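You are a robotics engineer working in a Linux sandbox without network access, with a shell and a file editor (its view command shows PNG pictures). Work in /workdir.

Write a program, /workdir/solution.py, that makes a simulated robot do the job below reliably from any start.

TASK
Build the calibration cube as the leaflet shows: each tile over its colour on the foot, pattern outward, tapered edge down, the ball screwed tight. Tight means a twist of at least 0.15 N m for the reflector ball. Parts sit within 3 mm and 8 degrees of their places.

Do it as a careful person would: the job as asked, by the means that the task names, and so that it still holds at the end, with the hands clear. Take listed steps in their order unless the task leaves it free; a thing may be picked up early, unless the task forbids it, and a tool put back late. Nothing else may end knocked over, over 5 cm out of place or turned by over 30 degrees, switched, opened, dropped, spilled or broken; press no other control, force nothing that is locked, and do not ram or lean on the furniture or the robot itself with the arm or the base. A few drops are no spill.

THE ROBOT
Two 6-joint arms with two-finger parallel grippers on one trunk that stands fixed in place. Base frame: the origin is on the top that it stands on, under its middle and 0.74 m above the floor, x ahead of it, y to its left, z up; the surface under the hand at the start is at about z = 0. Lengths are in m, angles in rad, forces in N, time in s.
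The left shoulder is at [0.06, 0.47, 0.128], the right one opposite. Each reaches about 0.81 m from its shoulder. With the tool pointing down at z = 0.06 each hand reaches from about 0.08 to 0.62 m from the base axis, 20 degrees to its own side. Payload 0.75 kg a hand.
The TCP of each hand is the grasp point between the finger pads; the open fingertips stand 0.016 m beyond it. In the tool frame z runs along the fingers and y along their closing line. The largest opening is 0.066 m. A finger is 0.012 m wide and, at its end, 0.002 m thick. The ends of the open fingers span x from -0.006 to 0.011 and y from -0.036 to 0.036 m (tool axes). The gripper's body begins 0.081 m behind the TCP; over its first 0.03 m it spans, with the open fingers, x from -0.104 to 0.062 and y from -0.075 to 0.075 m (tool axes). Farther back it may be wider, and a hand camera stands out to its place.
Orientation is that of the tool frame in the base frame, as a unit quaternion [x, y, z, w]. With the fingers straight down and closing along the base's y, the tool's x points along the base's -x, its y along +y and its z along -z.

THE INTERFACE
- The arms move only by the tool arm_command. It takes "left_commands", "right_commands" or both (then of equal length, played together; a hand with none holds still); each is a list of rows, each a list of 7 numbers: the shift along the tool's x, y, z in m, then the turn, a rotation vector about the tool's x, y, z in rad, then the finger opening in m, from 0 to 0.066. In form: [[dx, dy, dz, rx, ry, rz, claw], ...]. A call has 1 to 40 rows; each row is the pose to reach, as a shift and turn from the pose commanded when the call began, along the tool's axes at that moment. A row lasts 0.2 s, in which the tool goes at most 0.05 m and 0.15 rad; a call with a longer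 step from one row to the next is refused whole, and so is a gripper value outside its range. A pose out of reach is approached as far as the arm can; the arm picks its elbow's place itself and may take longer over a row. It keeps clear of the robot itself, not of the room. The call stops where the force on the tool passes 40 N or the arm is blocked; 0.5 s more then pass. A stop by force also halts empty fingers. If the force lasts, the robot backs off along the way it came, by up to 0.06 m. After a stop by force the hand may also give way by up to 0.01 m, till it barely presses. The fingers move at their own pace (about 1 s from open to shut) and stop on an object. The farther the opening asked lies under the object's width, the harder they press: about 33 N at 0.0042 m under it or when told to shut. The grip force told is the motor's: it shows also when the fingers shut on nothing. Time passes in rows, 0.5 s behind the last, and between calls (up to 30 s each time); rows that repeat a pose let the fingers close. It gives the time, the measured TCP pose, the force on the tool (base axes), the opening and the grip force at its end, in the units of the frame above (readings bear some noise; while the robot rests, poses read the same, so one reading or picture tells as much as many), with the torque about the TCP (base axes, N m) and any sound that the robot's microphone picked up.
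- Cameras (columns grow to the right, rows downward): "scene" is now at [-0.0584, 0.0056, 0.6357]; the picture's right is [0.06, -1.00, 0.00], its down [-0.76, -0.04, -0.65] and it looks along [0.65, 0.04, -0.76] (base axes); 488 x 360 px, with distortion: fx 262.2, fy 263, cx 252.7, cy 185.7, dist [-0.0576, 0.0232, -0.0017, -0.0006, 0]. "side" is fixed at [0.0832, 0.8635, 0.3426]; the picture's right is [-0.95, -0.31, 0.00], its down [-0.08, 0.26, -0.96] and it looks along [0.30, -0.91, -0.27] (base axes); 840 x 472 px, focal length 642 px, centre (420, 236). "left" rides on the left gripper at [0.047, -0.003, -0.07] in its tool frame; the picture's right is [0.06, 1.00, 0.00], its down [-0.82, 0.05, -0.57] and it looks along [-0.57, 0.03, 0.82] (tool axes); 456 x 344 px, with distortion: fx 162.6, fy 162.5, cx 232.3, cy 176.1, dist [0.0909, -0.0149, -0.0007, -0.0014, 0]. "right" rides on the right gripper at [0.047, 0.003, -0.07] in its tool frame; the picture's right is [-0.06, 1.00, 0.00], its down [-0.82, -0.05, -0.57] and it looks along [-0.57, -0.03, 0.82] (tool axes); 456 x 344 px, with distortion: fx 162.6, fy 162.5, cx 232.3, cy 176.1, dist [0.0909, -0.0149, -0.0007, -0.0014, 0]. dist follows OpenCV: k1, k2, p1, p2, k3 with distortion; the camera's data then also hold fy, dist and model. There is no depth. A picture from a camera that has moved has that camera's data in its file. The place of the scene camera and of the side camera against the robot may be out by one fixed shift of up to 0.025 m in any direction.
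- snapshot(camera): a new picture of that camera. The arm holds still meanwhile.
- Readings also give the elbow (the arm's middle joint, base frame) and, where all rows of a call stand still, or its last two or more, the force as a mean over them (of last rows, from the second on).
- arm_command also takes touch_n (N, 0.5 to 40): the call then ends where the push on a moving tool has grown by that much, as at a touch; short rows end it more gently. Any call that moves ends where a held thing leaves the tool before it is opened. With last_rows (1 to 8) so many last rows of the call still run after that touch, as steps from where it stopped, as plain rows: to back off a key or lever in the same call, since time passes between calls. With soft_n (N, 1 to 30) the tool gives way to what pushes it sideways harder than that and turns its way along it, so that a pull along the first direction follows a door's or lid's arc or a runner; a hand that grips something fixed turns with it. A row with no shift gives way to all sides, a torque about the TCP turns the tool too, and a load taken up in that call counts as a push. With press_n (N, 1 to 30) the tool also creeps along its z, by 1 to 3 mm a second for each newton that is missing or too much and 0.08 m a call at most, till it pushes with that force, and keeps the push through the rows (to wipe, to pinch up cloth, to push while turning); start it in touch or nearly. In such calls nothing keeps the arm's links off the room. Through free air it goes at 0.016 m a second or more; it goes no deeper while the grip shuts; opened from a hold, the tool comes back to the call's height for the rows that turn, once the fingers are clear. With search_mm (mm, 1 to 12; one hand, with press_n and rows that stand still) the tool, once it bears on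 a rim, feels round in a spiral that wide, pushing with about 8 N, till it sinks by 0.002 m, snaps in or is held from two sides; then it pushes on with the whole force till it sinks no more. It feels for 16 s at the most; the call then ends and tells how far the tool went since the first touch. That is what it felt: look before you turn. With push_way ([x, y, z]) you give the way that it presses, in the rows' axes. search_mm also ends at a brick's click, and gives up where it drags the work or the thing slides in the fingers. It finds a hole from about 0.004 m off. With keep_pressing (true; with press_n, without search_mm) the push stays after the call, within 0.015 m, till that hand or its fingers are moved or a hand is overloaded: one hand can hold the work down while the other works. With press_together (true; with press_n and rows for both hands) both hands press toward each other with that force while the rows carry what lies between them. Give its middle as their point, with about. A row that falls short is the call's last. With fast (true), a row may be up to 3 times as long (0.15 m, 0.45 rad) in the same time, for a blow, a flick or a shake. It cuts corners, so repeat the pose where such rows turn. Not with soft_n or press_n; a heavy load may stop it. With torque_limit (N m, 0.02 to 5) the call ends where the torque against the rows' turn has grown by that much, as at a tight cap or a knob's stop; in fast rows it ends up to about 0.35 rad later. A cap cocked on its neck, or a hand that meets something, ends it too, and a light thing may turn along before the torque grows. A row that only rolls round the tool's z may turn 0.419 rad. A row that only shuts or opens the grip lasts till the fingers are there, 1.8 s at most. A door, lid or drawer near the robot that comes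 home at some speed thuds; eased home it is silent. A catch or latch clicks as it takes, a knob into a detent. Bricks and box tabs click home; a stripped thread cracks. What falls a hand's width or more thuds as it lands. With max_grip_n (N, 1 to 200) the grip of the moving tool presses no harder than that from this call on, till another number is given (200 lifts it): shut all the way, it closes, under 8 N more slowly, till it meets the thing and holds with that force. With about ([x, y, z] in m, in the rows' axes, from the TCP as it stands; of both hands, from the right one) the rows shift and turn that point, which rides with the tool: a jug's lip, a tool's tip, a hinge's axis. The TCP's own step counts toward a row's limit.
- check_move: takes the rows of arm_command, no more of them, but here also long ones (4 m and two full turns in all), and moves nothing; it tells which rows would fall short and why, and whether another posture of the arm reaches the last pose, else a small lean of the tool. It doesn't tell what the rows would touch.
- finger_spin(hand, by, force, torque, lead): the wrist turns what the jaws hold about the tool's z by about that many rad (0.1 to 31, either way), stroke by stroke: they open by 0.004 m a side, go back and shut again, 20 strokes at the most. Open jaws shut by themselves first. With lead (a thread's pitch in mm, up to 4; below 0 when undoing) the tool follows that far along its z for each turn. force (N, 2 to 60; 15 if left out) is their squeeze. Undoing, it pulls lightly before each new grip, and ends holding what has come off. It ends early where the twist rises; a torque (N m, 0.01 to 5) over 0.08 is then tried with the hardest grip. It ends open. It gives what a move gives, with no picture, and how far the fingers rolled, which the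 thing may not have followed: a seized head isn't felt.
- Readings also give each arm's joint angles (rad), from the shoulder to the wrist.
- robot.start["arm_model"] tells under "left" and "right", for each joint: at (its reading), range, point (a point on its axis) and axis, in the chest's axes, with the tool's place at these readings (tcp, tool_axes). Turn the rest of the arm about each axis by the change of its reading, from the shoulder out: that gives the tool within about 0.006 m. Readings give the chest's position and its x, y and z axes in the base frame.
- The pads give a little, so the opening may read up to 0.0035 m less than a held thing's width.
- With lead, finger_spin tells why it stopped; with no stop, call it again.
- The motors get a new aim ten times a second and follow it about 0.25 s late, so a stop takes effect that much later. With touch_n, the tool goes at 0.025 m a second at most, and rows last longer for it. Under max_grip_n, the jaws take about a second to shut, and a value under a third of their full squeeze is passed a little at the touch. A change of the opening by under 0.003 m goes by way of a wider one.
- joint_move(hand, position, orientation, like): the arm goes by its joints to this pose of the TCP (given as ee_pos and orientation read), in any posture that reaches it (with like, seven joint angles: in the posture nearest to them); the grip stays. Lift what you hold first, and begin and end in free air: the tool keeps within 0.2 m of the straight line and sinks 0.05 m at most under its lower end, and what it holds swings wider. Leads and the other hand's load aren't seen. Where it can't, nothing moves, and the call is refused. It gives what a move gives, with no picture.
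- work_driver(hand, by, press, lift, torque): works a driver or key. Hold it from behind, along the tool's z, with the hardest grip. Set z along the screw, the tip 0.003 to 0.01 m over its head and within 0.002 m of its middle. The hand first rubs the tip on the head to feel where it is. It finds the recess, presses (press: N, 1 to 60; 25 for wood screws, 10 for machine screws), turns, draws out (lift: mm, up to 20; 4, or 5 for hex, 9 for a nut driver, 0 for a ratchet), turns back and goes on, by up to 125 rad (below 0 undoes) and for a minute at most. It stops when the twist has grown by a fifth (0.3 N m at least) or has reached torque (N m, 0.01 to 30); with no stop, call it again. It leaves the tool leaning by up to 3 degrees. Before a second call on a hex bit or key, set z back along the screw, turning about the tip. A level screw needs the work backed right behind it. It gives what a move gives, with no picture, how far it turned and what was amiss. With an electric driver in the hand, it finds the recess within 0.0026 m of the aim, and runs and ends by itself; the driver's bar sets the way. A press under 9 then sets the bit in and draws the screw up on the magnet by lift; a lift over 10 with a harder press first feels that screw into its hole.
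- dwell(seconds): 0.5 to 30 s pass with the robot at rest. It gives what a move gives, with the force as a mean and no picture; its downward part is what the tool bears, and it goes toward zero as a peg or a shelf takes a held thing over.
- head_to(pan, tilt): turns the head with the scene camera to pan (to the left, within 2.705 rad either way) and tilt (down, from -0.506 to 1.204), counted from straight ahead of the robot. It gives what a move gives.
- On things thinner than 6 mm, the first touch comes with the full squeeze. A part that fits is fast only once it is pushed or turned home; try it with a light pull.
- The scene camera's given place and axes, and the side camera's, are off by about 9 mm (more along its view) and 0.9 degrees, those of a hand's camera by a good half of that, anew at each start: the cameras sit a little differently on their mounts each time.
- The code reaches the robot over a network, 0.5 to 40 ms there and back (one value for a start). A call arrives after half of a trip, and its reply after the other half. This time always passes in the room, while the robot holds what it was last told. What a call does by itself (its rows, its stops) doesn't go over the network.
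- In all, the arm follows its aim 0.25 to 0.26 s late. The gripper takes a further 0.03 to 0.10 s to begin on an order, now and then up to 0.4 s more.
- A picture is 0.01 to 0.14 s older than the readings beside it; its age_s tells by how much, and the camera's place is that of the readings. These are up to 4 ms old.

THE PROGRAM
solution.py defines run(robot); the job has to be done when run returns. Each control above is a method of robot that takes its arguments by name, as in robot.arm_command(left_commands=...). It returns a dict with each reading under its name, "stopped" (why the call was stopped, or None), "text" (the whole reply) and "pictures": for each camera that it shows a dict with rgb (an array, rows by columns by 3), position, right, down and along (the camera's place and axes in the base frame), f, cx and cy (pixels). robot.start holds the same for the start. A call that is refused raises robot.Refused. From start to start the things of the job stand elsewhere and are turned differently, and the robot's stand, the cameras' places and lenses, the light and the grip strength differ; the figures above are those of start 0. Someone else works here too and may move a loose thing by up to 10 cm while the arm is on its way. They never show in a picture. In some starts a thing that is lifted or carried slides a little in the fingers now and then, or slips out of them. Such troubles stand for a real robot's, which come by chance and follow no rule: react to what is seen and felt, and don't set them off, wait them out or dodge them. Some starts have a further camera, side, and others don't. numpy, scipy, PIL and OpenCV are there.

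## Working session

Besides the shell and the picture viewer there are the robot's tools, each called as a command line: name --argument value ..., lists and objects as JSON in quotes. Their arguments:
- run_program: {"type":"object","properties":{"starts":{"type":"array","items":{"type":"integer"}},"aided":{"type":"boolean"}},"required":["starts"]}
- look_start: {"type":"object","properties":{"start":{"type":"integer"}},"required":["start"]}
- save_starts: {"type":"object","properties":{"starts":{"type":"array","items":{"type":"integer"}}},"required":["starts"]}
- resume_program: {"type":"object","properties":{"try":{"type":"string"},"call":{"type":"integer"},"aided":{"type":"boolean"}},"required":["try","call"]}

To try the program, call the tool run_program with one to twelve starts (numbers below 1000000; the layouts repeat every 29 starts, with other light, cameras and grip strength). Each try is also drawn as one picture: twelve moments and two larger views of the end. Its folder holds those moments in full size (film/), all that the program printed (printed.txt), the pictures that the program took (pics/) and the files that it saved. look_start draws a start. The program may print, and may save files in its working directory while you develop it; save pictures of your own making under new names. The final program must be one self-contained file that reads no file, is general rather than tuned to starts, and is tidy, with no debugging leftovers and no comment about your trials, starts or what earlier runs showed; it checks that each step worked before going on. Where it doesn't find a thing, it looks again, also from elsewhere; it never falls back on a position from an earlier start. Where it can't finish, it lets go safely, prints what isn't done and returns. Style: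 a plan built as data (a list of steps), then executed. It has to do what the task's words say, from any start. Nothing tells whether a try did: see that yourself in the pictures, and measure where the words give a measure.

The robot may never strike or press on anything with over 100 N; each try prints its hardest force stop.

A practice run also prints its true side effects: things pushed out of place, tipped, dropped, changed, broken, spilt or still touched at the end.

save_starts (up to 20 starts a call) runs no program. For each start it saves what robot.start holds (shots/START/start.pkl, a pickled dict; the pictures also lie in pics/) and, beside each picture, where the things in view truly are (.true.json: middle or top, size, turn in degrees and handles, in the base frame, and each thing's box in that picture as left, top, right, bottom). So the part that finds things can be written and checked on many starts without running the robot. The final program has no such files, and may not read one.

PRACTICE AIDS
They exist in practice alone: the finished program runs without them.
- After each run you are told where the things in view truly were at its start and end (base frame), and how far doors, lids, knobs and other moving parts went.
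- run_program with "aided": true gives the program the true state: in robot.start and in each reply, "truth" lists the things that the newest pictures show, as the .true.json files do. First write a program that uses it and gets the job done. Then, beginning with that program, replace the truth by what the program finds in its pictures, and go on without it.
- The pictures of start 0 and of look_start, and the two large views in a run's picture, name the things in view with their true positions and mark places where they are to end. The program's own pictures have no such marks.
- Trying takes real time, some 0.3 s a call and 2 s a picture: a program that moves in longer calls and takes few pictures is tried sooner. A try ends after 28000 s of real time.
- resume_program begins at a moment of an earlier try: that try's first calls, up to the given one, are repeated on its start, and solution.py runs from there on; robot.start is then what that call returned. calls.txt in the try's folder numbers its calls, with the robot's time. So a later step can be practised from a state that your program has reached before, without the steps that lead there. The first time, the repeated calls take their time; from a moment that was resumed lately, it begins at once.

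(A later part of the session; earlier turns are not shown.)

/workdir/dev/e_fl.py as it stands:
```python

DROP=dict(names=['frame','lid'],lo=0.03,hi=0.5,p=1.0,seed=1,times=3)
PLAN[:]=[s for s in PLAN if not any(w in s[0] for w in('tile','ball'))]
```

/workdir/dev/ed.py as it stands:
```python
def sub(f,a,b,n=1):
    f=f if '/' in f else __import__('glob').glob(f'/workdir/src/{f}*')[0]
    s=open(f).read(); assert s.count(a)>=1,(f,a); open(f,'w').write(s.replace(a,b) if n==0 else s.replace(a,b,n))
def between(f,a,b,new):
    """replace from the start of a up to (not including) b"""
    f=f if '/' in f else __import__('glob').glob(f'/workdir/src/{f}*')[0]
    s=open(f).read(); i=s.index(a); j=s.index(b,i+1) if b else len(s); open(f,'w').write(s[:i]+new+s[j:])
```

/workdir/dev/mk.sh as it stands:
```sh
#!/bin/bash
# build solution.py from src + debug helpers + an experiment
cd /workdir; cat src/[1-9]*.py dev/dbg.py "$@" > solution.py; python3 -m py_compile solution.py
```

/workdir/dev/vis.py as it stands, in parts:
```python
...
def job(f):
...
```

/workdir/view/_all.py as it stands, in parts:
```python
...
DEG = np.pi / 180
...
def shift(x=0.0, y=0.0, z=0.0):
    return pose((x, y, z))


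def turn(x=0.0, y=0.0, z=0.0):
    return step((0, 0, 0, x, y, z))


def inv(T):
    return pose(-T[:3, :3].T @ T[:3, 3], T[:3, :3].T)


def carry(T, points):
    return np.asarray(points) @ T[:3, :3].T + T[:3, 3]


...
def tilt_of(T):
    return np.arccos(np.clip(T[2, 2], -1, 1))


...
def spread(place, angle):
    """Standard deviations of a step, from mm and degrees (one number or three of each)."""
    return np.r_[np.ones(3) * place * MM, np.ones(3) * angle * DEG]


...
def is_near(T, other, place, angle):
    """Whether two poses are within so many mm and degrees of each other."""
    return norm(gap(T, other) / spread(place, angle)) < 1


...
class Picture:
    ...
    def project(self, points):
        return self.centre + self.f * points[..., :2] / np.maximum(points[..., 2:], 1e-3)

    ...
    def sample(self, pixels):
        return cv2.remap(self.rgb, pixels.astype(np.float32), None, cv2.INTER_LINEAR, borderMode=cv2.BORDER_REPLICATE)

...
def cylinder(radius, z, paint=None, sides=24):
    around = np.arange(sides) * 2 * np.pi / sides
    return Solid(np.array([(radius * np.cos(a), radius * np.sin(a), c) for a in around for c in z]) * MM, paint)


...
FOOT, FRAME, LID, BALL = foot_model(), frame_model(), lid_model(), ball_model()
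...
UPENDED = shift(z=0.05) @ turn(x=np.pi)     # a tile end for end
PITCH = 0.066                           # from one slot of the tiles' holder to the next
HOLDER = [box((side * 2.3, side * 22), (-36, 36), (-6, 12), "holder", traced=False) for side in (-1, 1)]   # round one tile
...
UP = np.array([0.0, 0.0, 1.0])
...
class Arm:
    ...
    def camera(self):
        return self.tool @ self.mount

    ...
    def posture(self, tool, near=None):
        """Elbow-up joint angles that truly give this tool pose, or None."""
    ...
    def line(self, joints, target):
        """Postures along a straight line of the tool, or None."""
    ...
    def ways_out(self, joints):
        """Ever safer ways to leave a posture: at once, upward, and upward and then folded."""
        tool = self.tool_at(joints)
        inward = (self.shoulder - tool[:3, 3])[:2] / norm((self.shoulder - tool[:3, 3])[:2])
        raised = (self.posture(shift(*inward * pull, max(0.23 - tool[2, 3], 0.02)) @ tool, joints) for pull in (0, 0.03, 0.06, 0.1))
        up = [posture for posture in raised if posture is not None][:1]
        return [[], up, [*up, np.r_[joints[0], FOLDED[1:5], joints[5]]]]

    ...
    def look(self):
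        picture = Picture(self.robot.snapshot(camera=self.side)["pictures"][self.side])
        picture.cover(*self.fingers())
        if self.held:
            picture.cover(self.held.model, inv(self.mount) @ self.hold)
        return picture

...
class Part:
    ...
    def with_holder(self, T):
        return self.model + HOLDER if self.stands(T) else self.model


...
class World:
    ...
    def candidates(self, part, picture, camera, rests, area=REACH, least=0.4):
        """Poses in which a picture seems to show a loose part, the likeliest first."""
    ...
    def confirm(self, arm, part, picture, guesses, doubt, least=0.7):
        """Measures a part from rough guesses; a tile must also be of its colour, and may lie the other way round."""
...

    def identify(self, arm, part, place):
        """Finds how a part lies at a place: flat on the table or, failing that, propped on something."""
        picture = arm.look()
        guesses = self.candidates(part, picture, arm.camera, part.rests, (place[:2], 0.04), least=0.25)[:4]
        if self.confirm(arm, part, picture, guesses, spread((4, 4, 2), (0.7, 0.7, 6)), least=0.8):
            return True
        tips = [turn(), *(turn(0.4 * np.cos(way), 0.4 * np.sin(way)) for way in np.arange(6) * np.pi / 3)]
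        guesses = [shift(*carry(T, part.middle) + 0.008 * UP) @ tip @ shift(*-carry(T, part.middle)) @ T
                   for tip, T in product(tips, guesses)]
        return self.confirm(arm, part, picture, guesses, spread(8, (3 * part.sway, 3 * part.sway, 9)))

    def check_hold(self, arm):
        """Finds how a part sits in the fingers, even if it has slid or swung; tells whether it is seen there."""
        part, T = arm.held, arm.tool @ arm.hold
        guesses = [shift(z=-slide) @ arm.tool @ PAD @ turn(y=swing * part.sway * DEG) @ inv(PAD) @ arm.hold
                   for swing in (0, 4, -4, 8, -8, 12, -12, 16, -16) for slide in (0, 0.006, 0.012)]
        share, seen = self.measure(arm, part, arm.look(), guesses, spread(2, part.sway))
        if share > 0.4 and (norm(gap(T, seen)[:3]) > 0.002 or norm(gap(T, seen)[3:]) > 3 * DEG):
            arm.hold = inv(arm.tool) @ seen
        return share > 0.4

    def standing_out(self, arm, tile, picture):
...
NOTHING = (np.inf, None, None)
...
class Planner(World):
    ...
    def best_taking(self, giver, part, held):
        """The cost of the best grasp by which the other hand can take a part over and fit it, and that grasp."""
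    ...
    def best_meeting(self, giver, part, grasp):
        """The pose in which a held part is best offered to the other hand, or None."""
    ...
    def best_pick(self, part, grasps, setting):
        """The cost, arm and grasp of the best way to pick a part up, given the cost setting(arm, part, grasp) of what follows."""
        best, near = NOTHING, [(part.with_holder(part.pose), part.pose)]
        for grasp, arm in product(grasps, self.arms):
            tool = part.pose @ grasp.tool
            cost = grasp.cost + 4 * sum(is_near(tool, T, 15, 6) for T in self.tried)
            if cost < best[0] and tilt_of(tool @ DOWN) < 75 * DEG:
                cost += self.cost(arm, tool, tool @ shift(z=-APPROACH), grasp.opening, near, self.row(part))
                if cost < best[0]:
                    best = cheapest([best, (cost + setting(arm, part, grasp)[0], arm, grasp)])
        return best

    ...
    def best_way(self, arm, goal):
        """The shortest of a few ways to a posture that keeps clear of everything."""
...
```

```bash
cd /workdir; python3 - <<'E'
exec(open('/workdir/dev/ed.py').read())
between('60','''    def identify(self''','''    def check_hold''','''    def identify(self, arm, part, place):
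        """Finds how a part lies at a place: flat on the table or, failing that, propped on something."""
        picture = arm.look()
        flat = self.candidates(part, picture, arm.camera, part.rests, (place[:2], 0.04), least=0.25)[:4]
        tips = [turn(), *(turn(0.4 * np.cos(way), 0.4 * np.sin(way)) for way in np.arange(6) * np.pi / 3)]
        propped = [shift(*carry(T, part.middle) + 0.008 * UP) @ tip @ shift(*-carry(T, part.middle)) @ T
                   for tip, T in product(tips, flat)]
        found = (self.confirm(arm, part, picture, flat, spread((4, 4, 2), (0.7, 0.7, 6)), least=0.8)
                 or self.confirm(arm, part, picture, propped, spread(8, (3 * part.sway, 3 * part.sway, 9))))
        if found and part.model is LID:
            part.pose = self.lid_side(arm, picture, part.pose)
        return found

    def lid_side(self, arm, picture, T):
        """The lid's pose, turned over if need be. Its outline is alike either way up, but its boss has a dark flank."""
        boss_up = T if carry(inv(T), arm.camera[:3, 3])[2] > 0 else T @ OVERTURNED
        top, flank = (picture.sample(picture.project(carry(inv(arm.camera) @ boss_up, cylinder(radius, (z, z + 1)).corners))[None]).sum(2)
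                      for radius, z in ((7, 18), (11, 11.5)))
        return boss_up if np.percentile(flank, 15) < 0.8 * np.median(top) else boss_up @ OVERTURNED

''')
sub('30','''PITCH = 0.066 ''','''OVERTURNED = shift(z=0.013) @ turn(y=np.pi)     # the lid with its plate in the same place
PITCH = 0.066 ''')
sub('40','''        raised = (self.posture(shift(*inward * pull, max(0.23 - tool[2, 3], 0.02)) @ tool, joints) for pull in (0, 0.03, 0.06, 0.1))
        up = [posture for posture in raised if posture is not None][:1]
''','''        lines = (self.line(joints, shift(*inward * pull, max(0.23 - tool[2, 3], 0.02)) @ tool) for pull in (0, 0.03, 0.06, 0.1))
        up = next(filter(None, lines), [])[::-3][::-1]
''')
sub('70','''        best, near = NOTHING, [(part.with_holder(part.pose), part.pose)]
        for grasp, arm in product(grasps, self.arms):
            tool = part.pose @ grasp.tool
''','''        T = shift(z=max(-carry(part.pose, part.skin)[:, 2].min(), 0)) @ part.pose      # it cannot lie in the table
        best, near = NOTHING, [(part.with_holder(T), T)]
        for grasp, arm in product(grasps, self.arms):
            tool = T @ grasp.tool
''')
sub('70','''sum(is_near(tool, T, 15, 6) for T in self.tried)''','''sum(is_near(tool, other, 15, 6) for other in self.tried)''')
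E
cat > dev/t_a.py <<'E'
exec(open('/workdir/dev/vis.py').read())
for f,c in (('19/s041',(137,100,9)),('20/s049',(236,21,13)),('18/s051',(326,-170,13)),('18/s045',(334,-162,15)),('20/s060',(240,-161,7))):
    J=job(f'runs/029_start{f}.pkl'); l=J.parts['lid']; print(f,J.identify(J.arm,l,np.array(c)/1000),tilt_of(l.pose)/DEG,carry(l.pose,l.middle))
J=job('runs/029_start20/s053.pkl'); a=J.arm; l=a.held; J.check_hold(a)
g=J.best_taking(a,l,a.grasp)[1]; m=J.best_meeting(a,l,g); t=time.time(); print(len(J.best_way(a,a.posture(m@a.grasp.tool))),time.time()-t)
E
python3 dev/t_a.py; grep -n "s065" runs/029_start21/log.txt | cut -c1-200; sed -i 's/lo=0.03,hi=0.5,p=1.0,seed=1,times=3/lo=0.22,hi=0.5,p=1.0,seed=2,times=3/' dev/e_fl.py; dev/mk.sh dev/e_fl.py dev/e_drop.py
```

```text
19/s041 True 0.41531797344810994 [0.137 0.1   0.012]
20/s049 True 8.537013863220839 [0.236 0.021 0.013]
18/s051 True 9.258177815518453 [ 0.327 -0.171  0.013]
18/s045 True 20.571588805477077 [ 0.334 -0.162  0.015]
20/s060 True 0.05484589864886988 [ 0.238 -0.162  0.002]
4 0.15497159957885742
264:[ 203   676]      measure s065 lid 3 0.86 [-0.7 -1.9 -0.2  0.1 -0.   2.6] mid [173.  206.2   9.3] tilt 180
```

run_program --starts '[19,22,23,24,25,26]' --aided true

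```text
start 19: the program ran to its end; ended at 1797 s after 497 calls; force stops 0; side effects: none; picture: runs/030_start19/film.png
truly, at the start (base frame, m): cube frame middle [0.27, 0.3, 0.028], turned -152.0 degrees; red marker tile middle [0.238, -0.23, 0.031], turned -93.0 degrees; green marker tile middle [0.245, -0.098, 0.031], turned -93.0 degrees; blue marker tile middle [0.235, -0.296, 0.031], turned -93.0 degrees; yellow marker tile middle [0.242, -0.164, 0.031], turned -93.0 degrees; cube lid middle [0.139, 0.097, 0.009], turned 92.0 degrees; reflector ball middle [0.15, 0.193, 0.019], turned 82.0 degrees; calibration cube leaflet middle [0.523, 0.012, 0.133], turned -89.0 degrees; target foot middle [0.288, 0.028, 0.069], turned -90.0 degrees; tile holder middle [0.24, -0.197, 0.009], turned -93.0 degrees
truly, at the end (base frame, m): cube frame middle [0.283, 0.027, 0.09], turned 0.0 degrees; red marker tile middle [0.238, -0.23, 0.031], turned -93.0 degrees; green marker tile middle [0.245, -0.098, 0.031], turned -93.0 degrees; blue marker tile middle [0.235, -0.296, 0.031], turned -93.0 degrees; yellow marker tile middle [0.242, -0.164, 0.031], turned -93.0 degrees; cube lid middle [0.255, 0.024, 0.125], turned -46.0 degrees; reflector ball middle [0.15, 0.193, 0.019], turned 82.0 degrees; tile holder middle [0.24, -0.197, 0.009], turned -93.0 degrees
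Could not put the frame on the foot: the frame slipped out of the fingers.
Could not put the frame on the foot: the frame slipped out of the fingers.
Could not put the frame on the foot: the frame slipped out of the fingers.
Could not put the lid on: the lid slipped out of the fingers.
Could not put the lid on: the lid is not found.
Could not put the lid on: the lid is not found.
Could not put the lid on: the lid is not found.
Could not put the lid on: the lid is not found.
Could not put the lid on: no hand can take the lid from where it lies.
Could not put the lid on: the lid is not found.
Could not put the lid on: the lid is not found.
Could not put the lid on: no hand can take the lid from where it lies.
Could not put the lid on: no hand can take the lid from where it lies.
Not done: put the lid on; take the hands away

start 22: the program ran to its end; ended at 628 s after 224 calls; force stops 0; side effects: none; picture: runs/030_start22/film.png
truly, at the start (base frame, m): cube frame middle [0.229, 0.185, 0.028], turned 7.0 degrees; red marker tile middle [0.151, -0.253, 0.031], turned -121.0 degrees; green marker tile middle [0.22, -0.14, 0.031], turned -121.0 degrees; blue marker tile middle [0.117, -0.309, 0.031], turned -121.0 degrees; yellow marker tile middle [0.186, -0.196, 0.031], turned -121.0 degrees; cube lid middle [0.267, 0.292, 0.009], turned 21.0 degrees; reflector ball middle [0.412, 0.184, 0.019], turned 174.0 degrees; target foot middle [0.288, 0.028, 0.069], turned -90.0 degrees; calibration cube leaflet middle [0.52, -0.079, 0.133], turned -96.0 degrees; tile holder middle [0.168, -0.224, 0.009], turned -121.0 degrees
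truly, at the end (base frame, m): cube frame middle [0.288, 0.028, 0.088], turned -180.0 degrees; red marker tile middle [0.151, -0.253, 0.031], turned -121.0 degrees; green marker tile middle [0.22, -0.14, 0.031], turned -121.0 degrees; blue marker tile middle [0.117, -0.309, 0.031], turned -121.0 degrees; yellow marker tile middle [0.186, -0.196, 0.031], turned -121.0 degrees; cube lid middle [0.288, 0.028, 0.122], turned 90.0 degrees; reflector ball middle [0.412, 0.184, 0.019], turned 174.0 degrees; tile holder middle [0.168, -0.224, 0.009], turned -121.0 degrees; calibration cube leaflet middle [0.52, -0.079, 0.133], turned -96.0 degrees
Could not put the frame on the foot: the frame slipped out of the fingers.
Could not put the frame on the foot: the frame slipped out of the fingers.
Could not put the frame on the foot: the frame slipped out of the fingers.
Could not put the lid on: the lid is no longer before the fingers.
Could not put the lid on: the lid slipped out of the fingers.
Could not put the lid on: the lid slipped out of the fingers.
Could not put the lid on: the lid slipped out of the fingers.
The cube is built.

start 23: the program ran to its end; ended at 3189 s after 463 calls; force stops 0; side effects: none; picture: runs/030_start23/film.png
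truly, at the start (base frame, m): cube frame middle [0.373, 0.129, 0.028], turned 142.0 degrees; red marker tile middle [0.408, -0.393, 0.031], turned -80.0 degrees; green marker tile middle [0.384, -0.263, 0.031], turned -80.0 degrees; blue marker tile middle [0.42, -0.458, 0.031], turned -80.0 degrees; yellow marker tile middle [0.396, -0.328, 0.031], turned -80.0 degrees; cube lid middle [0.262, -0.213, 0.009], turned -138.0 degrees; reflector ball middle [0.176, -0.017, 0.019], turned 33.0 degrees; target foot middle [0.338, -0.072, 0.069], turned -90.0 degrees; tile holder middle [0.402, -0.36, 0.009], turned -80.0 degrees; calibration cube leaflet middle [0.582, -0.113, 0.133], turned -91.0 degrees
truly, at the end (base frame, m): cube frame middle [0.339, -0.058, 0.091], turned 175.0 degrees; red marker tile middle [0.408, -0.393, 0.031], turned -80.0 degrees; green marker tile middle [0.384, -0.263, 0.031], turned -80.0 degrees; blue marker tile middle [0.42, -0.458, 0.031], turned -80.0 degrees; yellow marker tile middle [0.396, -0.328, 0.031], turned -80.0 degrees; cube lid middle [0.262, -0.213, 0.009], turned -138.0 degrees; reflector ball middle [0.176, -0.017, 0.019], turned 33.0 degrees; tile holder middle [0.402, -0.36, 0.009], turned -80.0 degrees; target foot middle [0.338, -0.072, 0.069], turned -90.0 degrees; calibration cube leaflet middle [0.582, -0.113, 0.133], turned -91.0 degrees
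Could not put the frame on the foot: the frame slipped out of the fingers.
Could not put the frame on the foot: the frame is not found.
Could not put the frame on the foot: the frame is not found.
Could not put the frame on the foot: the frame is not found.
Could not put the frame on the foot: the frame is not found.
Could not put the frame on the foot: the frame is not found.
Could not put the frame on the foot: the frame is not found.
Could not put the frame on the foot: the frame is not found.
Could not put the frame on the foot: the frame is not found.
Could not put the frame on the foot: the frame is not found.
Not done: put the frame on the foot; put the lid on; take the hands away

start 24: the program ran to its end; ended at 1520 s after 466 calls; force stops 0; side effects: none; picture: runs/030_start24/film.png
truly, at the start (base frame, m): cube frame middle [0.104, -0.041, 0.028], turned -96.0 degrees; red marker tile middle [0.319, -0.27, 0.031], turned -112.0 degrees; green marker tile middle [0.369, -0.148, 0.031], turned -112.0 degrees; blue marker tile middle [0.294, -0.331, 0.031], turned -112.0 degrees; yellow marker tile middle [0.344, -0.209, 0.031], turned -112.0 degrees; cube lid middle [0.448, 0.237, 0.009], turned 97.0 degrees; reflector ball middle [0.268, 0.092, 0.019], turned 135.0 degrees; target foot middle [0.288, -0.022, 0.069], turned -90.0 degrees; tile holder middle [0.332, -0.239, 0.009], turned -112.0 degrees; calibration cube leaflet middle [0.526, -0.051, 0.133], turned -91.0 degrees
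truly, at the end (base frame, m): cube frame middle [0.288, -0.022, 0.088], turned 90.0 degrees; red marker tile middle [0.319, -0.27, 0.031], turned -112.0 degrees; green marker tile middle [0.369, -0.148, 0.031], turned -112.0 degrees; blue marker tile middle [0.294, -0.331, 0.031], turned -112.0 degrees; yellow marker tile middle [0.344, -0.209, 0.031], turned -112.0 degrees; cube lid middle [0.288, -0.022, 0.122], turned -180.0 degrees; reflector ball middle [0.262, 0.1, 0.019], turned 137.0 degrees; tile holder middle [0.332, -0.239, 0.009], turned -112.0 degrees; calibration cube leaflet middle [0.527, -0.051, 0.133], turned -92.0 degrees
Could not put the frame on the foot: the frame slipped out of the fingers.
Could not put the frame on the foot: the frame slipped out of the fingers.
Could not put the frame on the foot: the frame slipped out of the fingers.
Could not put the lid on: the lid slipped out of the fingers.
Could not put the lid on: the lid slipped out of the fingers.
Could not put the lid on: the lid slipped out of the fingers.
Could not put the lid on: the lid is not found.
Could not put the lid on: the lid is not found.
Could not put the lid on: no hand can take the lid from where it lies.
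Could not put the lid on: the lid is not found.
Could not put the lid on: the lid is not found.
Could not put the lid on: the lid is not found.
Could not put the lid on: the lid is not found.
Not done: put the lid on; take the hands away

start 25: the program ran to its end; ended at 1186 s after 204 calls; force stops 0; side effects: none; picture: runs/030_start25/film.png
truly, at the start (base frame, m): cube frame middle [0.151, 0.19, 0.028], turned -176.0 degrees; red marker tile middle [0.247, -0.3, 0.031], turned -108.0 degrees; green marker tile middle [0.289, -0.174, 0.031], turned -108.0 degrees; blue marker tile middle [0.226, -0.362, 0.031], turned -108.0 degrees; yellow marker tile middle [0.268, -0.237, 0.031], turned -108.0 degrees; cube lid middle [0.28, 0.408, 0.009], turned -15.0 degrees; reflector ball middle [0.322, 0.133, 0.019], turned -171.0 degrees; calibration cube leaflet middle [0.478, -0.013, 0.133], turned -86.0 degrees; target foot middle [0.238, 0.028, 0.069], turned -90.0 degrees; tile holder middle [0.258, -0.268, 0.009], turned -108.0 degrees
truly, at the end (base frame, m): cube frame middle [0.238, 0.042, 0.091], turned 3.0 degrees; red marker tile middle [0.247, -0.3, 0.031], turned -108.0 degrees; green marker tile middle [0.289, -0.174, 0.031], turned -108.0 degrees; blue marker tile middle [0.226, -0.362, 0.031], turned -108.0 degrees; yellow marker tile middle [0.268, -0.237, 0.031], turned -108.0 degrees; cube lid middle [0.28, 0.408, 0.009], turned -15.0 degrees; reflector ball middle [0.322, 0.133, 0.019], turned -171.0 degrees; tile holder middle [0.258, -0.268, 0.009], turned -108.0 degrees
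Could not put the frame on the foot: the frame slipped out of the fingers.
Could not put the frame on the foot: the left arm cannot reach [0.2 0.1 0.1].
Could not put the frame on the foot: the frame slipped out of the fingers.
Could not put the frame on the foot: the frame slipped out of the fingers.
Could not put the frame on the foot: the right arm was short of its aim.
Could not put the frame on the foot: the right arm was short of its aim.
Could not put the frame on the foot: the right arm was short of its aim.
Could not put the frame on the foot: the right arm was short of its aim.
Could not put the frame on the foot: the right arm was short of its aim.
Could not put the frame on the foot: the right arm was short of its aim.
Not done: put the frame on the foot; put the lid on; take the hands away

start 26: the program ran to its end; ended at 693 s after 246 calls; force stops 0; side effects: none; picture: runs/030_start26/film.png
truly, at the start (base frame, m): cube frame middle [0.349, 0.255, 0.028], turned -129.0 degrees; red marker tile middle [0.326, -0.287, 0.031], turned -75.0 degrees; green marker tile middle [0.292, -0.159, 0.031], turned -75.0 degrees; blue marker tile middle [0.343, -0.351, 0.031], turned -75.0 degrees; yellow marker tile middle [0.309, -0.223, 0.031], turned -75.0 degrees; cube lid middle [0.119, 0.073, 0.009], turned -68.0 degrees; reflector ball middle [0.455, -0.045, 0.019], turned 148.0 degrees; target foot middle [0.338, 0.028, 0.069], turned -90.0 degrees; tile holder middle [0.318, -0.255, 0.009], turned -75.0 degrees; calibration cube leaflet middle [0.598, -0.021, 0.133], turned -88.0 degrees
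truly, at the end (base frame, m): cube frame middle [0.338, 0.028, 0.088], turned -90.0 degrees; red marker tile middle [0.326, -0.287, 0.031], turned -75.0 degrees; green marker tile middle [0.292, -0.159, 0.031], turned -75.0 degrees; blue marker tile middle [0.343, -0.351, 0.031], turned -75.0 degrees; yellow marker tile middle [0.309, -0.223, 0.031], turned -75.0 degrees; cube lid middle [0.338, 0.028, 0.122], turned 0.0 degrees; reflector ball middle [0.455, -0.045, 0.019], turned 148.0 degrees; tile holder middle [0.318, -0.255, 0.009], turned -75.0 degrees
Could not put the frame on the foot: the frame slipped out of the fingers.
Could not put the frame on the foot: the frame slipped out of the fingers.
Could not put the frame on the foot: the frame slipped out of the fingers.
Could not put the lid on: the lid slipped out of the fingers.
Could not put the lid on: the lid slipped out of the fingers.
Could not put the lid on: the lid slipped out of the fingers.
The cube is built.
```

```bash
cd /workdir; for s in 19 23 24 25; do echo == $s; grep -n "DROP\|TROUBLE\|!!\|is_seated" -A0 runs/030_start$s/log.txt | cut -c1-260 | head -24; grep -A3 "DROP" runs/030_start$s/log.txt | grep TRUTH | cut -c1-150; done
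```

```text
== 19
72:[  40   156]   DROP frame at [319.9 196.7 211.9]
--
74:[  41   157]    !! arm_command None ['heard: thud']
--
76:[  42   159]   TROUBLE in travel the frame slipped out of the fingers
--
98:[  62   225]   DROP frame at [335.8 185.  216.8]
--
100:[  63   226]    !! arm_command None ['heard: thud']
101:[  64   228]   TROUBLE in travel the frame slipped out of the fingers
--
123:[  84   295]   DROP frame at [365.7 392.6 191.5]
--
125:[  85   296]    !! arm_command None ['heard: thud']
--
127:[  86   298]   TROUBLE in travel the frame slipped out of the fingers
--
171:[ 124   403]   is_seated frame True
--
186:[ 137   438]   DROP lid at [284.1  27.7 173.2]
--
189:[ 139   440]   TROUBLE in travel the lid slipped out of the fingers
--
502:[ 344  1205]   TROUBLE in choose no hand can take the lid from where it lies
[  41   157]       TRUTH cube frame [0.338, 0.234, 0.034] yaw -86.0 tilt 6
[  42   159]       TRUTH cube frame [0.338, 0.232, 0.028] yaw -90.0 tilt 0
[  63   226]       TRUTH cube frame [0.417, 0.293, 0.03] yaw -11.0 tilt 88
[  85   296]       TRUTH cube frame [0.334, 0.331, 0.035] yaw -33.0 tilt 9
[  86   298]       TRUTH cube frame [0.331, 0.326, 0.028] yaw -29.0 tilt 0
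[ 138   439]       TRUTH cube frame [0.283, 0.027, 0.09] yaw 0.0 tilt 10
[ 138   439]       TRUTH cube lid [0.255, 0.024, 0.125] yaw -46.0 tilt 34
== 23
59:[  32   112]   DROP frame at [320.1 -62.5 185.3]
--
61:[  34   115]   TROUBLE in travel the frame slipped out of the fingers
[  33   114]       TRUTH cube frame [0.339, -0.058, 0.091] yaw 175.0 tilt 26
== 24
59:[  32   114]   DROP frame at [141.2 -23.7 195.3]
--
61:[  33   115]    !! arm_command None ['heard: thud']
62:[  34   116]   TROUBLE in travel the frame slipped out of the fingers
--
84:[  56   192]   DROP frame at [144.4 -74.3 147.9]
--
86:[  57   193]    !! arm_command None ['heard: thud']
87:[  58   195]   TROUBLE in travel the frame slipped out of the fingers
--
109:[  78   260]   DROP frame at [149.8 -65.3 206.2]
--
111:[  79   261]    !! arm_command None ['heard: thud']
112:[  80   262]   TROUBLE in travel the frame slipped out of the fingers
--
155:[ 118   375]   is_seated frame True
--
169:[ 131   404]   DROP lid at [409.4 172.5 203.2]
--
171:[ 132   405]    !! arm_command None ['heard: thud']
172:[ 133   406]   TROUBLE in travel the lid slipped out of the fingers
--
194:[ 153   456]   DROP lid at [297.5   5.4 179.4]
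--
[  33   115]       TRUTH cube frame [0.155, -0.072, 0.028] yaw -103.0 tilt 0
[  57   193]       TRUTH cube frame [0.157, -0.062, 0.028] yaw -96.0 tilt 0
[  79   261]       TRUTH cube frame [0.144, -0.092, 0.028] yaw -84.0 tilt 0
[ 132   405]       TRUTH cube lid [0.382, 0.128, 0.009] yaw 91.0 tilt 0
[ 154   457]       TRUTH cube lid [0.293, 0.064, 0.011] yaw -64.0 tilt 172
[ 154   457]       TRUTH reflector ball [0.263, 0.098, 0.019] yaw 136.0 tilt 0
[ 191   559]       TRUTH cube lid [0.288, -0.022, 0.122] yaw -180.0 tilt 0
== 25
59:[  32   116]   DROP frame at [231.1  38.4 189. ]
--
61:[  34   119]   TROUBLE in travel the frame slipped out of the fingers
--
75:[  44   166]   TROUBLE in take the left arm cannot reach [0.2 0.1 0.1]
--
90:[  58   201]   DROP frame at [241.2  58.3 212.1]
--
92:[  60   203]   TROUBLE in travel the frame slipped out of the fingers
--
137:[  92   342]   DROP frame at [241.8  28.8 182.4]
--
139:[  94   346]   TROUBLE in bring the frame slipped out of the fingers
--
149:[ 101   360]   is_seated frame False
--
174:[ 116   495]    !! arm_command None ["right hand out of reach, approached as far as the arm can: row 23 (row 23: the arm would meet the robot's body; short by 0.013 m and 0.017 rad)"]
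175:[ 116   495]   TROUBLE in travel the right arm was short of its aim
--
202:[ 133   632]    !! arm_command None ["right hand out of reach, approached as far as the arm can: row 23 (row 23: the arm would meet the robot's body; short by 0.004 m and 0.0 rad)"]
203:[ 133   632]   TROUBLE in travel the right arm was short of its aim
--
230:[ 150   768]    !! arm_command None ["right hand out of reach, approached as far as the arm can: row 23 (row 23: the arm would meet the robot's body; short by 0.012 m and 0.017 rad)"]
231:[ 150   768]   TROUBLE in travel the right arm was short of its aim
[  33   118]       TRUTH cube frame [0.215, 0.091, 0.044] yaw 133.0 tilt 90
[  59   202]       TRUTH cube frame [0.253, 0.079, 0.054] yaw 151.0 tilt 56
[  93   344]       TRUTH cube frame [0.238, 0.042, 0.091] yaw 3.0 tilt 25
```

```bash
cd /workdir; for f in $(grep -l "left the tool\|slipped" runs/0[0-2]*/log.txt | grep -v "runs/02[89]"); do echo "== $f"; grep -B7 -A2 "left the tool\|TROUBLE.*slipped" $f | grep -v " fit " | cut -c1-150 | tail -22; done 2>/dev/null | head -120
```

```text
== runs/021_start1/log.txt
[  27   103]   settle [ 0.1 -0.2  0.4 -0.1 -0.1  0.1]
[  29   108]       TRUTH cube frame [0.343, 0.168, 0.046] yaw 142.0 tilt 1
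[  30   110]       TRUTH cube frame [0.334, 0.16, 0.041] yaw 141.0 tilt 35
[  30   110]   pick frame F [2.1, -4.3, -2.8] Mz 0.0 w 58.2
[  31   113]       TRUTH cube frame [0.337, 0.08, 0.028] yaw 118.0 tilt 0
[  31   113]    !! arm_command stopped in row 9 (left hand): the held thing left the tool; the commanded pose is now the measured one []
[  31   113]   TROUBLE in travel the frame slipped out of the fingers
[  31   113] recover
[  31   113] ===== 1 put the frame on the foot
== runs/021_start4/log.txt
[  27   105]   settle [-0.5  1.1  0.  -0.  -0.1 -0.1]
[  29   110]       TRUTH cube frame [0.298, 0.104, 0.042] yaw -168.0 tilt 1
[  30   112]       TRUTH cube frame [0.297, 0.101, 0.06] yaw -168.0 tilt 3
[  30   112]   pick frame F [0.1, 0.9, -3.6] Mz -0.04 w 58.2
[  31   114]       TRUTH cube frame [0.397, 0.06, 0.03] yaw 171.0 tilt 90
[  31   114]    !! arm_command stopped in row 9 (right hand): the held thing left the tool; the commanded pose is now the measured one []
[  31   114]   TROUBLE in travel the frame slipped out of the fingers
[  31   114] recover
[  31   114] ===== 1 put the frame on the foot
== runs/024_start10/log.txt
[  27   117]   settle [-0.4  0.4  0.2 -0.1 -0.3  0. ]
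[  29   122]       TRUTH cube frame [0.238, 0.113, 0.042] yaw -131.0 tilt 1
[  30   124]       TRUTH cube frame [0.237, 0.112, 0.059] yaw -131.0 tilt 3
[  30   124]   pick frame F [-0.3, 0.7, -4.3] Mz 0.02 w 58.0
[  31   126]       TRUTH cube frame [0.286, 0.037, 0.03] yaw -80.0 tilt 90
[  31   126]    !! arm_command stopped in row 9 (right hand): the held thing left the tool; the commanded pose is now the measured one []
[  31   126]   TROUBLE in travel the frame slipped out of the fingers
[  31   126] recover
[  31   126] ===== 1 put the frame on the foot
--
[  35   162]   travel left [ 47.  45.  45.  25. 108.  63.]
[  41   175]   settle [-0.5  0.4  1.7 -0.1  0.2 -0. ]
[  43   181]       TRUTH cube frame [0.284, 0.038, 0.055] yaw -80.0 tilt 90
[  44   182]       TRUTH cube frame [0.257, 0.052, 0.029] yaw -109.0 tilt 1
[  44   182]   TROUBLE in pick the frame slipped out of the fingers
[  44   182] recover
[  45   184]       TRUTH cube frame [0.254, 0.053, 0.028] yaw -109.0 tilt 0
== runs/024_start11/log.txt
[ 190   479]   travel left [ 44.  -1. 118.  10.  61. -74.]
[ 196   491]   settle [-0.4  0.4 -1.  -0.2  0.   0.1]
[ 198   496]       TRUTH cube lid [0.27, 0.211, 0.03] yaw -119.0 tilt 1
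[ 199   497]       TRUTH cube lid [0.257, 0.223, 0.009] yaw -127.0 tilt 0
[ 199   497]   TROUBLE in pick the lid slipped out of the fingers
[ 199   497] recover
[ 201   501] ===== 6 put the lid on
== runs/026_start15/log.txt
[ 185   457]   choose lid left  cost 0.2 [  0.8  -1.3  27.3  85.6 148.2  -7.5] lean 10 slant 10
[ 187   466]   travel left [ 38.  13. 100.  -5.  58.  23.]
[ 188   466]      measure s075 lid 1 1.0 [ 2.9 -1.  -1.2  0.3 -0.1  1.4] mid [426.8 206.2   8.3] tilt 0
[ 190   470]      measure s076 lid 1 1.0 [ 0.   0.8  0.6 -0.1  0.1 -0. ] mid [426.8 207.    8.9] tilt 0
[ 192   474]      measure s077 lid 1 1.0 [-0.1 -0.1  0.1 -0.1  0.   0.1] mid [426.7 206.9   9.1] tilt 0
[ 193   478]   settle [-0.6 -1.1 -1.1  0.1 -0.2  0.3]
[ 194   479]   take lid F [-1.9, 0.8, 1.1] Mz -0.03 w 20.1
[ 195   482]    !! arm_command stopped in row 15 (left hand): the held thing left the tool; the commanded pose is now the measured one []
[ 195   482] recover
[ 198   488] ===== 6 put the lid on
```

```bash
cd /workdir; sed -n '225,275p' runs/030_start24/log.txt | cut -c1-200; sed -n '137,176p' runs/030_start25/log.txt | cut -c1-200
```

```text
[ 179   525]      measure s056 lid 9 0.82 [ 2.9 -0.6  7.2  2.6  0.1 -0.3] mid [ 380.5 -160.6  272.6] tilt 98
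[ 181   529]      measure s057 lid 1 0.79 [-0.6 -0.7 -0.4  0.  -0.2  0. ] mid [ 380.  -161.3  272.2] tilt 98
[ 183   533]      measure s058 lid 1 0.75 [ 0.1 -0.2 -0.1 -0.5 -0.  -0.4] mid [ 380.  -161.5  272.1] tilt 98
[ 184   537]   settle [-0.1  0.8  0.2 -0.1  0.1  0.1]
[ 185   538]   take lid F [-0.8, -1.8, -0.5] Mz 0.1 w 20.9
[ 188   544]   hand_over right
[ 190   558]       TRUTH cube lid [0.29, -0.022, 0.174] yaw 180.0 tilt 4
[ 190   558]   DROP lid at [282.1 -19.  175. ]
[ 191   559]       TRUTH cube lid [0.288, -0.022, 0.122] yaw -180.0 tilt 0
[ 192   560]   TROUBLE in travel the lid slipped out of the fingers
[ 192   560] recover
[ 195   565] ===== 6 put the lid on
[ 198   570]      fit s059 74/74 [ 1.  -0.7 -0.   0.2 -0.2  0.2]
[ 198   570]   find_foot [278.9 -18.6   0.    0.    0.    0. ]
[ 198   570]   candidates lid [380.  -23.    9.5]t0 [375.8 -20.9   9.5]t180 [375.8 -20.9   9.5]t180 [380.  -23.    9.5]t0
[ 199   585]   travel right [ 45.  33.  56.  14.  85. -74.]
[ 200   585]   candidates lid [393.5 -76.5   9.5]t0 [393.5 -76.5   9.5]t180 [393.5 -76.5   9.5]t180 [393.5 -36.5   9.5]t0
[ 200   585]      measure s060 lid 4 0.34 [  0.4  -5.3  18.8 -19.9 178.9  -0. ] mid [393.9 -81.8   9.3] tilt 180
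[ 200   585]      measure s060 lid 28 0.35 [  0.2  -9.3   0.7   0.4   1.1 -15.3] mid [393.8 -85.9  18.2] tilt 1
[ 200   585]   identify False
[ 201   590]   travel right [  54.   43.   48.   -0.   87. -125.]
[ 202   590]   candidates lid [393.5   7.4   9.5]t180 [393.5  -9.5   9.5]t0 [393.5   7.4   9.5]t180 [391.4  -9.5   9.5]t0
[ 202   590]      measure s061 lid 4 0.27 [ 2.   0.5  0.   0.  -0.   2.6] mid [395.4   7.9   9.5] tilt 180
[ 202   590]      measure s061 lid 28 0.27 [2.5 2.2 1.  1.1 0.6 2.6] mid [395.8   9.8  18.5] tilt 179
[ 202   590]   identify False
[ 205   599]      fit s062 93/93 [-0.7 -2.2 -1.1  0.2  0.5  0.2]
[ 205   599]   find_foot [283.6 -18.6   0.    0.    0.    0. ]
[ 205   599]   candidates lid [380.  -48.1   9.5]t0 [375.8 -46.    9.5]t180 [375.8 -46.    9.5]t180 [ 313.  -301.3    9.5]t0
[ 206   613]   travel right [ 45.  27.  76.  14.  69. -64.]
[ 207   613]   candidates lid [ 366.2 -101.6    9.5]t0 [ 368.3 -101.6    9.5]t180 [ 360.  -101.6    9.5]t0 [ 368.3 -101.6    9.5]t180
[ 207   613]      measure s063 lid 4 0
[ 207   613]      measure s063 lid 28 0.22 [ -8.1   0.1   1.6 -14.6 -28.3  50.8] mid [ 353.3 -101.4   17.8] tilt 31
[ 207   613]   identify False
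[ 208   619]   travel right [ 18. -10. 126.  17.  61. -87.]
[ 209   619]   candidates lid [ 301.6 -313.     9.5]t180 [ 301.6 -313.     9.5]t180
[ 209   619]      measure s064 lid 2 0
[ 209   619]      measure s064 lid 14 0
[ 209   619]   identify False
[ 212   626]      fit s065 89/89 [-0.5  2.1  2.4  0.4 -0.2  4.1]
[ 212   626]   find_foot [278.9 -18.6   0.    0.    0.   -4. ]
[ 212   626]   candidates lid [380.   -8.4   9.5]t0 [375.8 -10.5   9.5]t180 [375.8 -10.5   9.5]t180 [382.1 -20.9   9.5]t0
[ 213   638]   travel left [ 29. -16. 105.   0.  92.   0.]
[ 214   638]   candidates lid [640.1 171.7   9.5]t180 [640.1 171.7   9.5]t0 [640.1 171.7   9.5]t180 [640.1 243.1   9.5]t180
[ 215   644]   travel left [24. 15. 78.  8. 55. -9.]
[ 216   644]   candidates lid
[ 216   644]      measure s067 lid 0 0
[ 216   644]      measure s067 lid 0 0
[ 216   644]   identify False
[ 217   648]   travel left [ 57. -16. 105.   0.  92.   0.]
[ 218   648]   candidates lid [ 350.6 -125.     9.5]t0 [ 346.4 -118.7    9.5]t180 [ 346.4 -118.7    9.5]t180
[ 220   658]   travel right [ 53.   7. 106.  -6.  52.  22.]
[  92   342]   DROP frame at [241.8  28.8 182.4]
[  93   344]       TRUTH cube frame [0.238, 0.042, 0.091] yaw 3.0 tilt 25
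[  94   346]   TROUBLE in bring the frame slipped out of the fingers
[  94   346] recover
[  97   352] ===== 1 put the frame on the foot
[  98   354]   travel left [ 51. -14. 112.  19.  60. -43.]
[  99   354]      fit s031 172/176 34/112 [-0.   0.5  0.4  0.1 -0.2 -0.1] [-0.1  0.1 -0.3 -0.1 -0.2  1.3] [-0.9  0.5 -4.6 -0.4 -0.7  0.8]
[  99   354]      fit s031 171/173 34/105 [ 0.2  0.1  0.5  0.  -0.2 -0.1] [-0.   0.  -0.  -0.   0.1 -0. ] [-0.6  2.8 -2.7 -1.4  2.5  0. ]
[ 100   360]   travel left [ 97.  17.  74. -32.  92. 100.]
[ 101   360]      fit s032 166/179 19/111 [ 0.5 -0.1 -0.2  0.  -0.3  0. ] [ 0.  -0.2 -0.   0.1 -0.1 -2.5] [ 0.1 -1.1 -0.3  0.6 -0.5 -1.6]
[ 101   360]      fit s032 166/173 38/94 [ 1.  -1.1 -0.1 -0.2 -0.5  0.1] [ 0.   0.1  0.  -0.3 -0.   1.5] [ 0.2  5.5  1.1 -9.8  0.2  8.8]
[ 101   360]      measure s032 frame 6 0.3 [-0.1  1.2  1.9 -8.5 -4.1 17.1] mid [237.1  32.8  98.5] tilt 10
[ 101   360]   is_seated frame False
[ 104   368]      fit s033 100/118 [-0.8 -0.1  0.  -0.1 -0.3 -0.1]
[ 104   368]   find_foot [241.8  27.9   0.    0.    0.    0. ]
[ 104   368]   candidates frame [256.5 378.7  28. ]t180 [255.8 375.2  29.3]t90 [256.5 378.7  28. ]t180 [281.6 385.   28. ]t0
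[ 105   400]   travel left [  4. -25. 139.  14.  67. -92.]
[ 106   400]   candidates frame [270.  411.3  28. ]t0 [270.  432.2  28. ]t180 [270.  413.4  28. ]t0 [260.9 422.3  29.3]t90
[ 106   400]      measure s034 frame 4 0.19 [  6.8  -0.7   2.1  -0.2   0.  -17.4] mid [276.8 410.7  30.1] tilt 0
[ 106   400]      measure s034 frame 28 0.58 [ 11.8  -8.1 -16.6 -14.   -3.5 -10.1] mid [280.7 410.1  18.5] tilt 14
[ 106   400]   identify False
[ 107   416]   travel left [ 47. -21. 136. -18.  70. 114.]
[ 108   416]   candidates frame [248.5 365.5  29.3]t90 [270.  409.2  28. ]t0 [251.2 379.7  28. ]t180 [252.1 366.1  29.3]t90
[ 108   416]      measure s035 frame 4 0.28 [ 13.1  20.1 -29.4 -86.7 -46.4  71.2] mid [270.3 412.2  27.9] tilt 0
[ 108   416]      measure s035 frame 28 0.48 [ 23.7  14.8 -34.8 -87.9 -45.4  72.2] mid [281.1 407.8  30.5] tilt 2
[ 108   416]   identify False
[ 109   425]   travel left [ 42. -19. 134. -18.  67. 105.]
[ 110   425]   candidates frame [255.1 367.6  29.3]t90 [276.3 398.5  28. ]t0 [257.4 383.9  28. ]t180 [258.4 368.   29.3]t90
[ 110   425]      measure s036 frame 4 0.15 [  15.9   12.3  -28.7  -36.2 -114.9  119.5] mid [275.8 407.5  28.6] tilt 0
[ 110   425]      measure s036 frame 28 0.49 [  21.2   11.6  -33.6  -26.8 -119.7  126.2] mid [281.4 407.5  31.7] tilt 2
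[ 110   425]   identify False
[ 113   437]      fit s037 114/131 [-0.8  1.2  2.  -0.1  0.1 -0. ]
[ 113   437]   find_foot [241.8  23.2   0.    0.    0.    0. ]
[ 113   437]   candidates frame [256.5 378.7  28. ]t180 [251.2 375.5  29.3]t90 [256.5 378.7  28. ]t180 [253.7 375.2  29.3]t90
[ 115   463]      fit s038 120/139 [-0.7 -1.8  1.4 -0.   0.  -0.1]
[ 115   463]   find_foot [241.8  32.5   0.    0.    0.    0. ]
[ 115   463]   candidates frame [  -9.2 -383.4   29.3]t90 [589.2 297.1  28. ]t180 [589.2 297.1  28. ]t180 [591.8 296.9  29.3]t90
[ 116   495]    !! arm_command None ["right hand out of reach, approached as far as the arm can: row 23 (row 23: the arm would meet the robot's body; short by 0.013 m and 0.017 rad)"]
[ 116   495]   TROUBLE in travel the right arm was short of its aim
[ 116   495] recover
```

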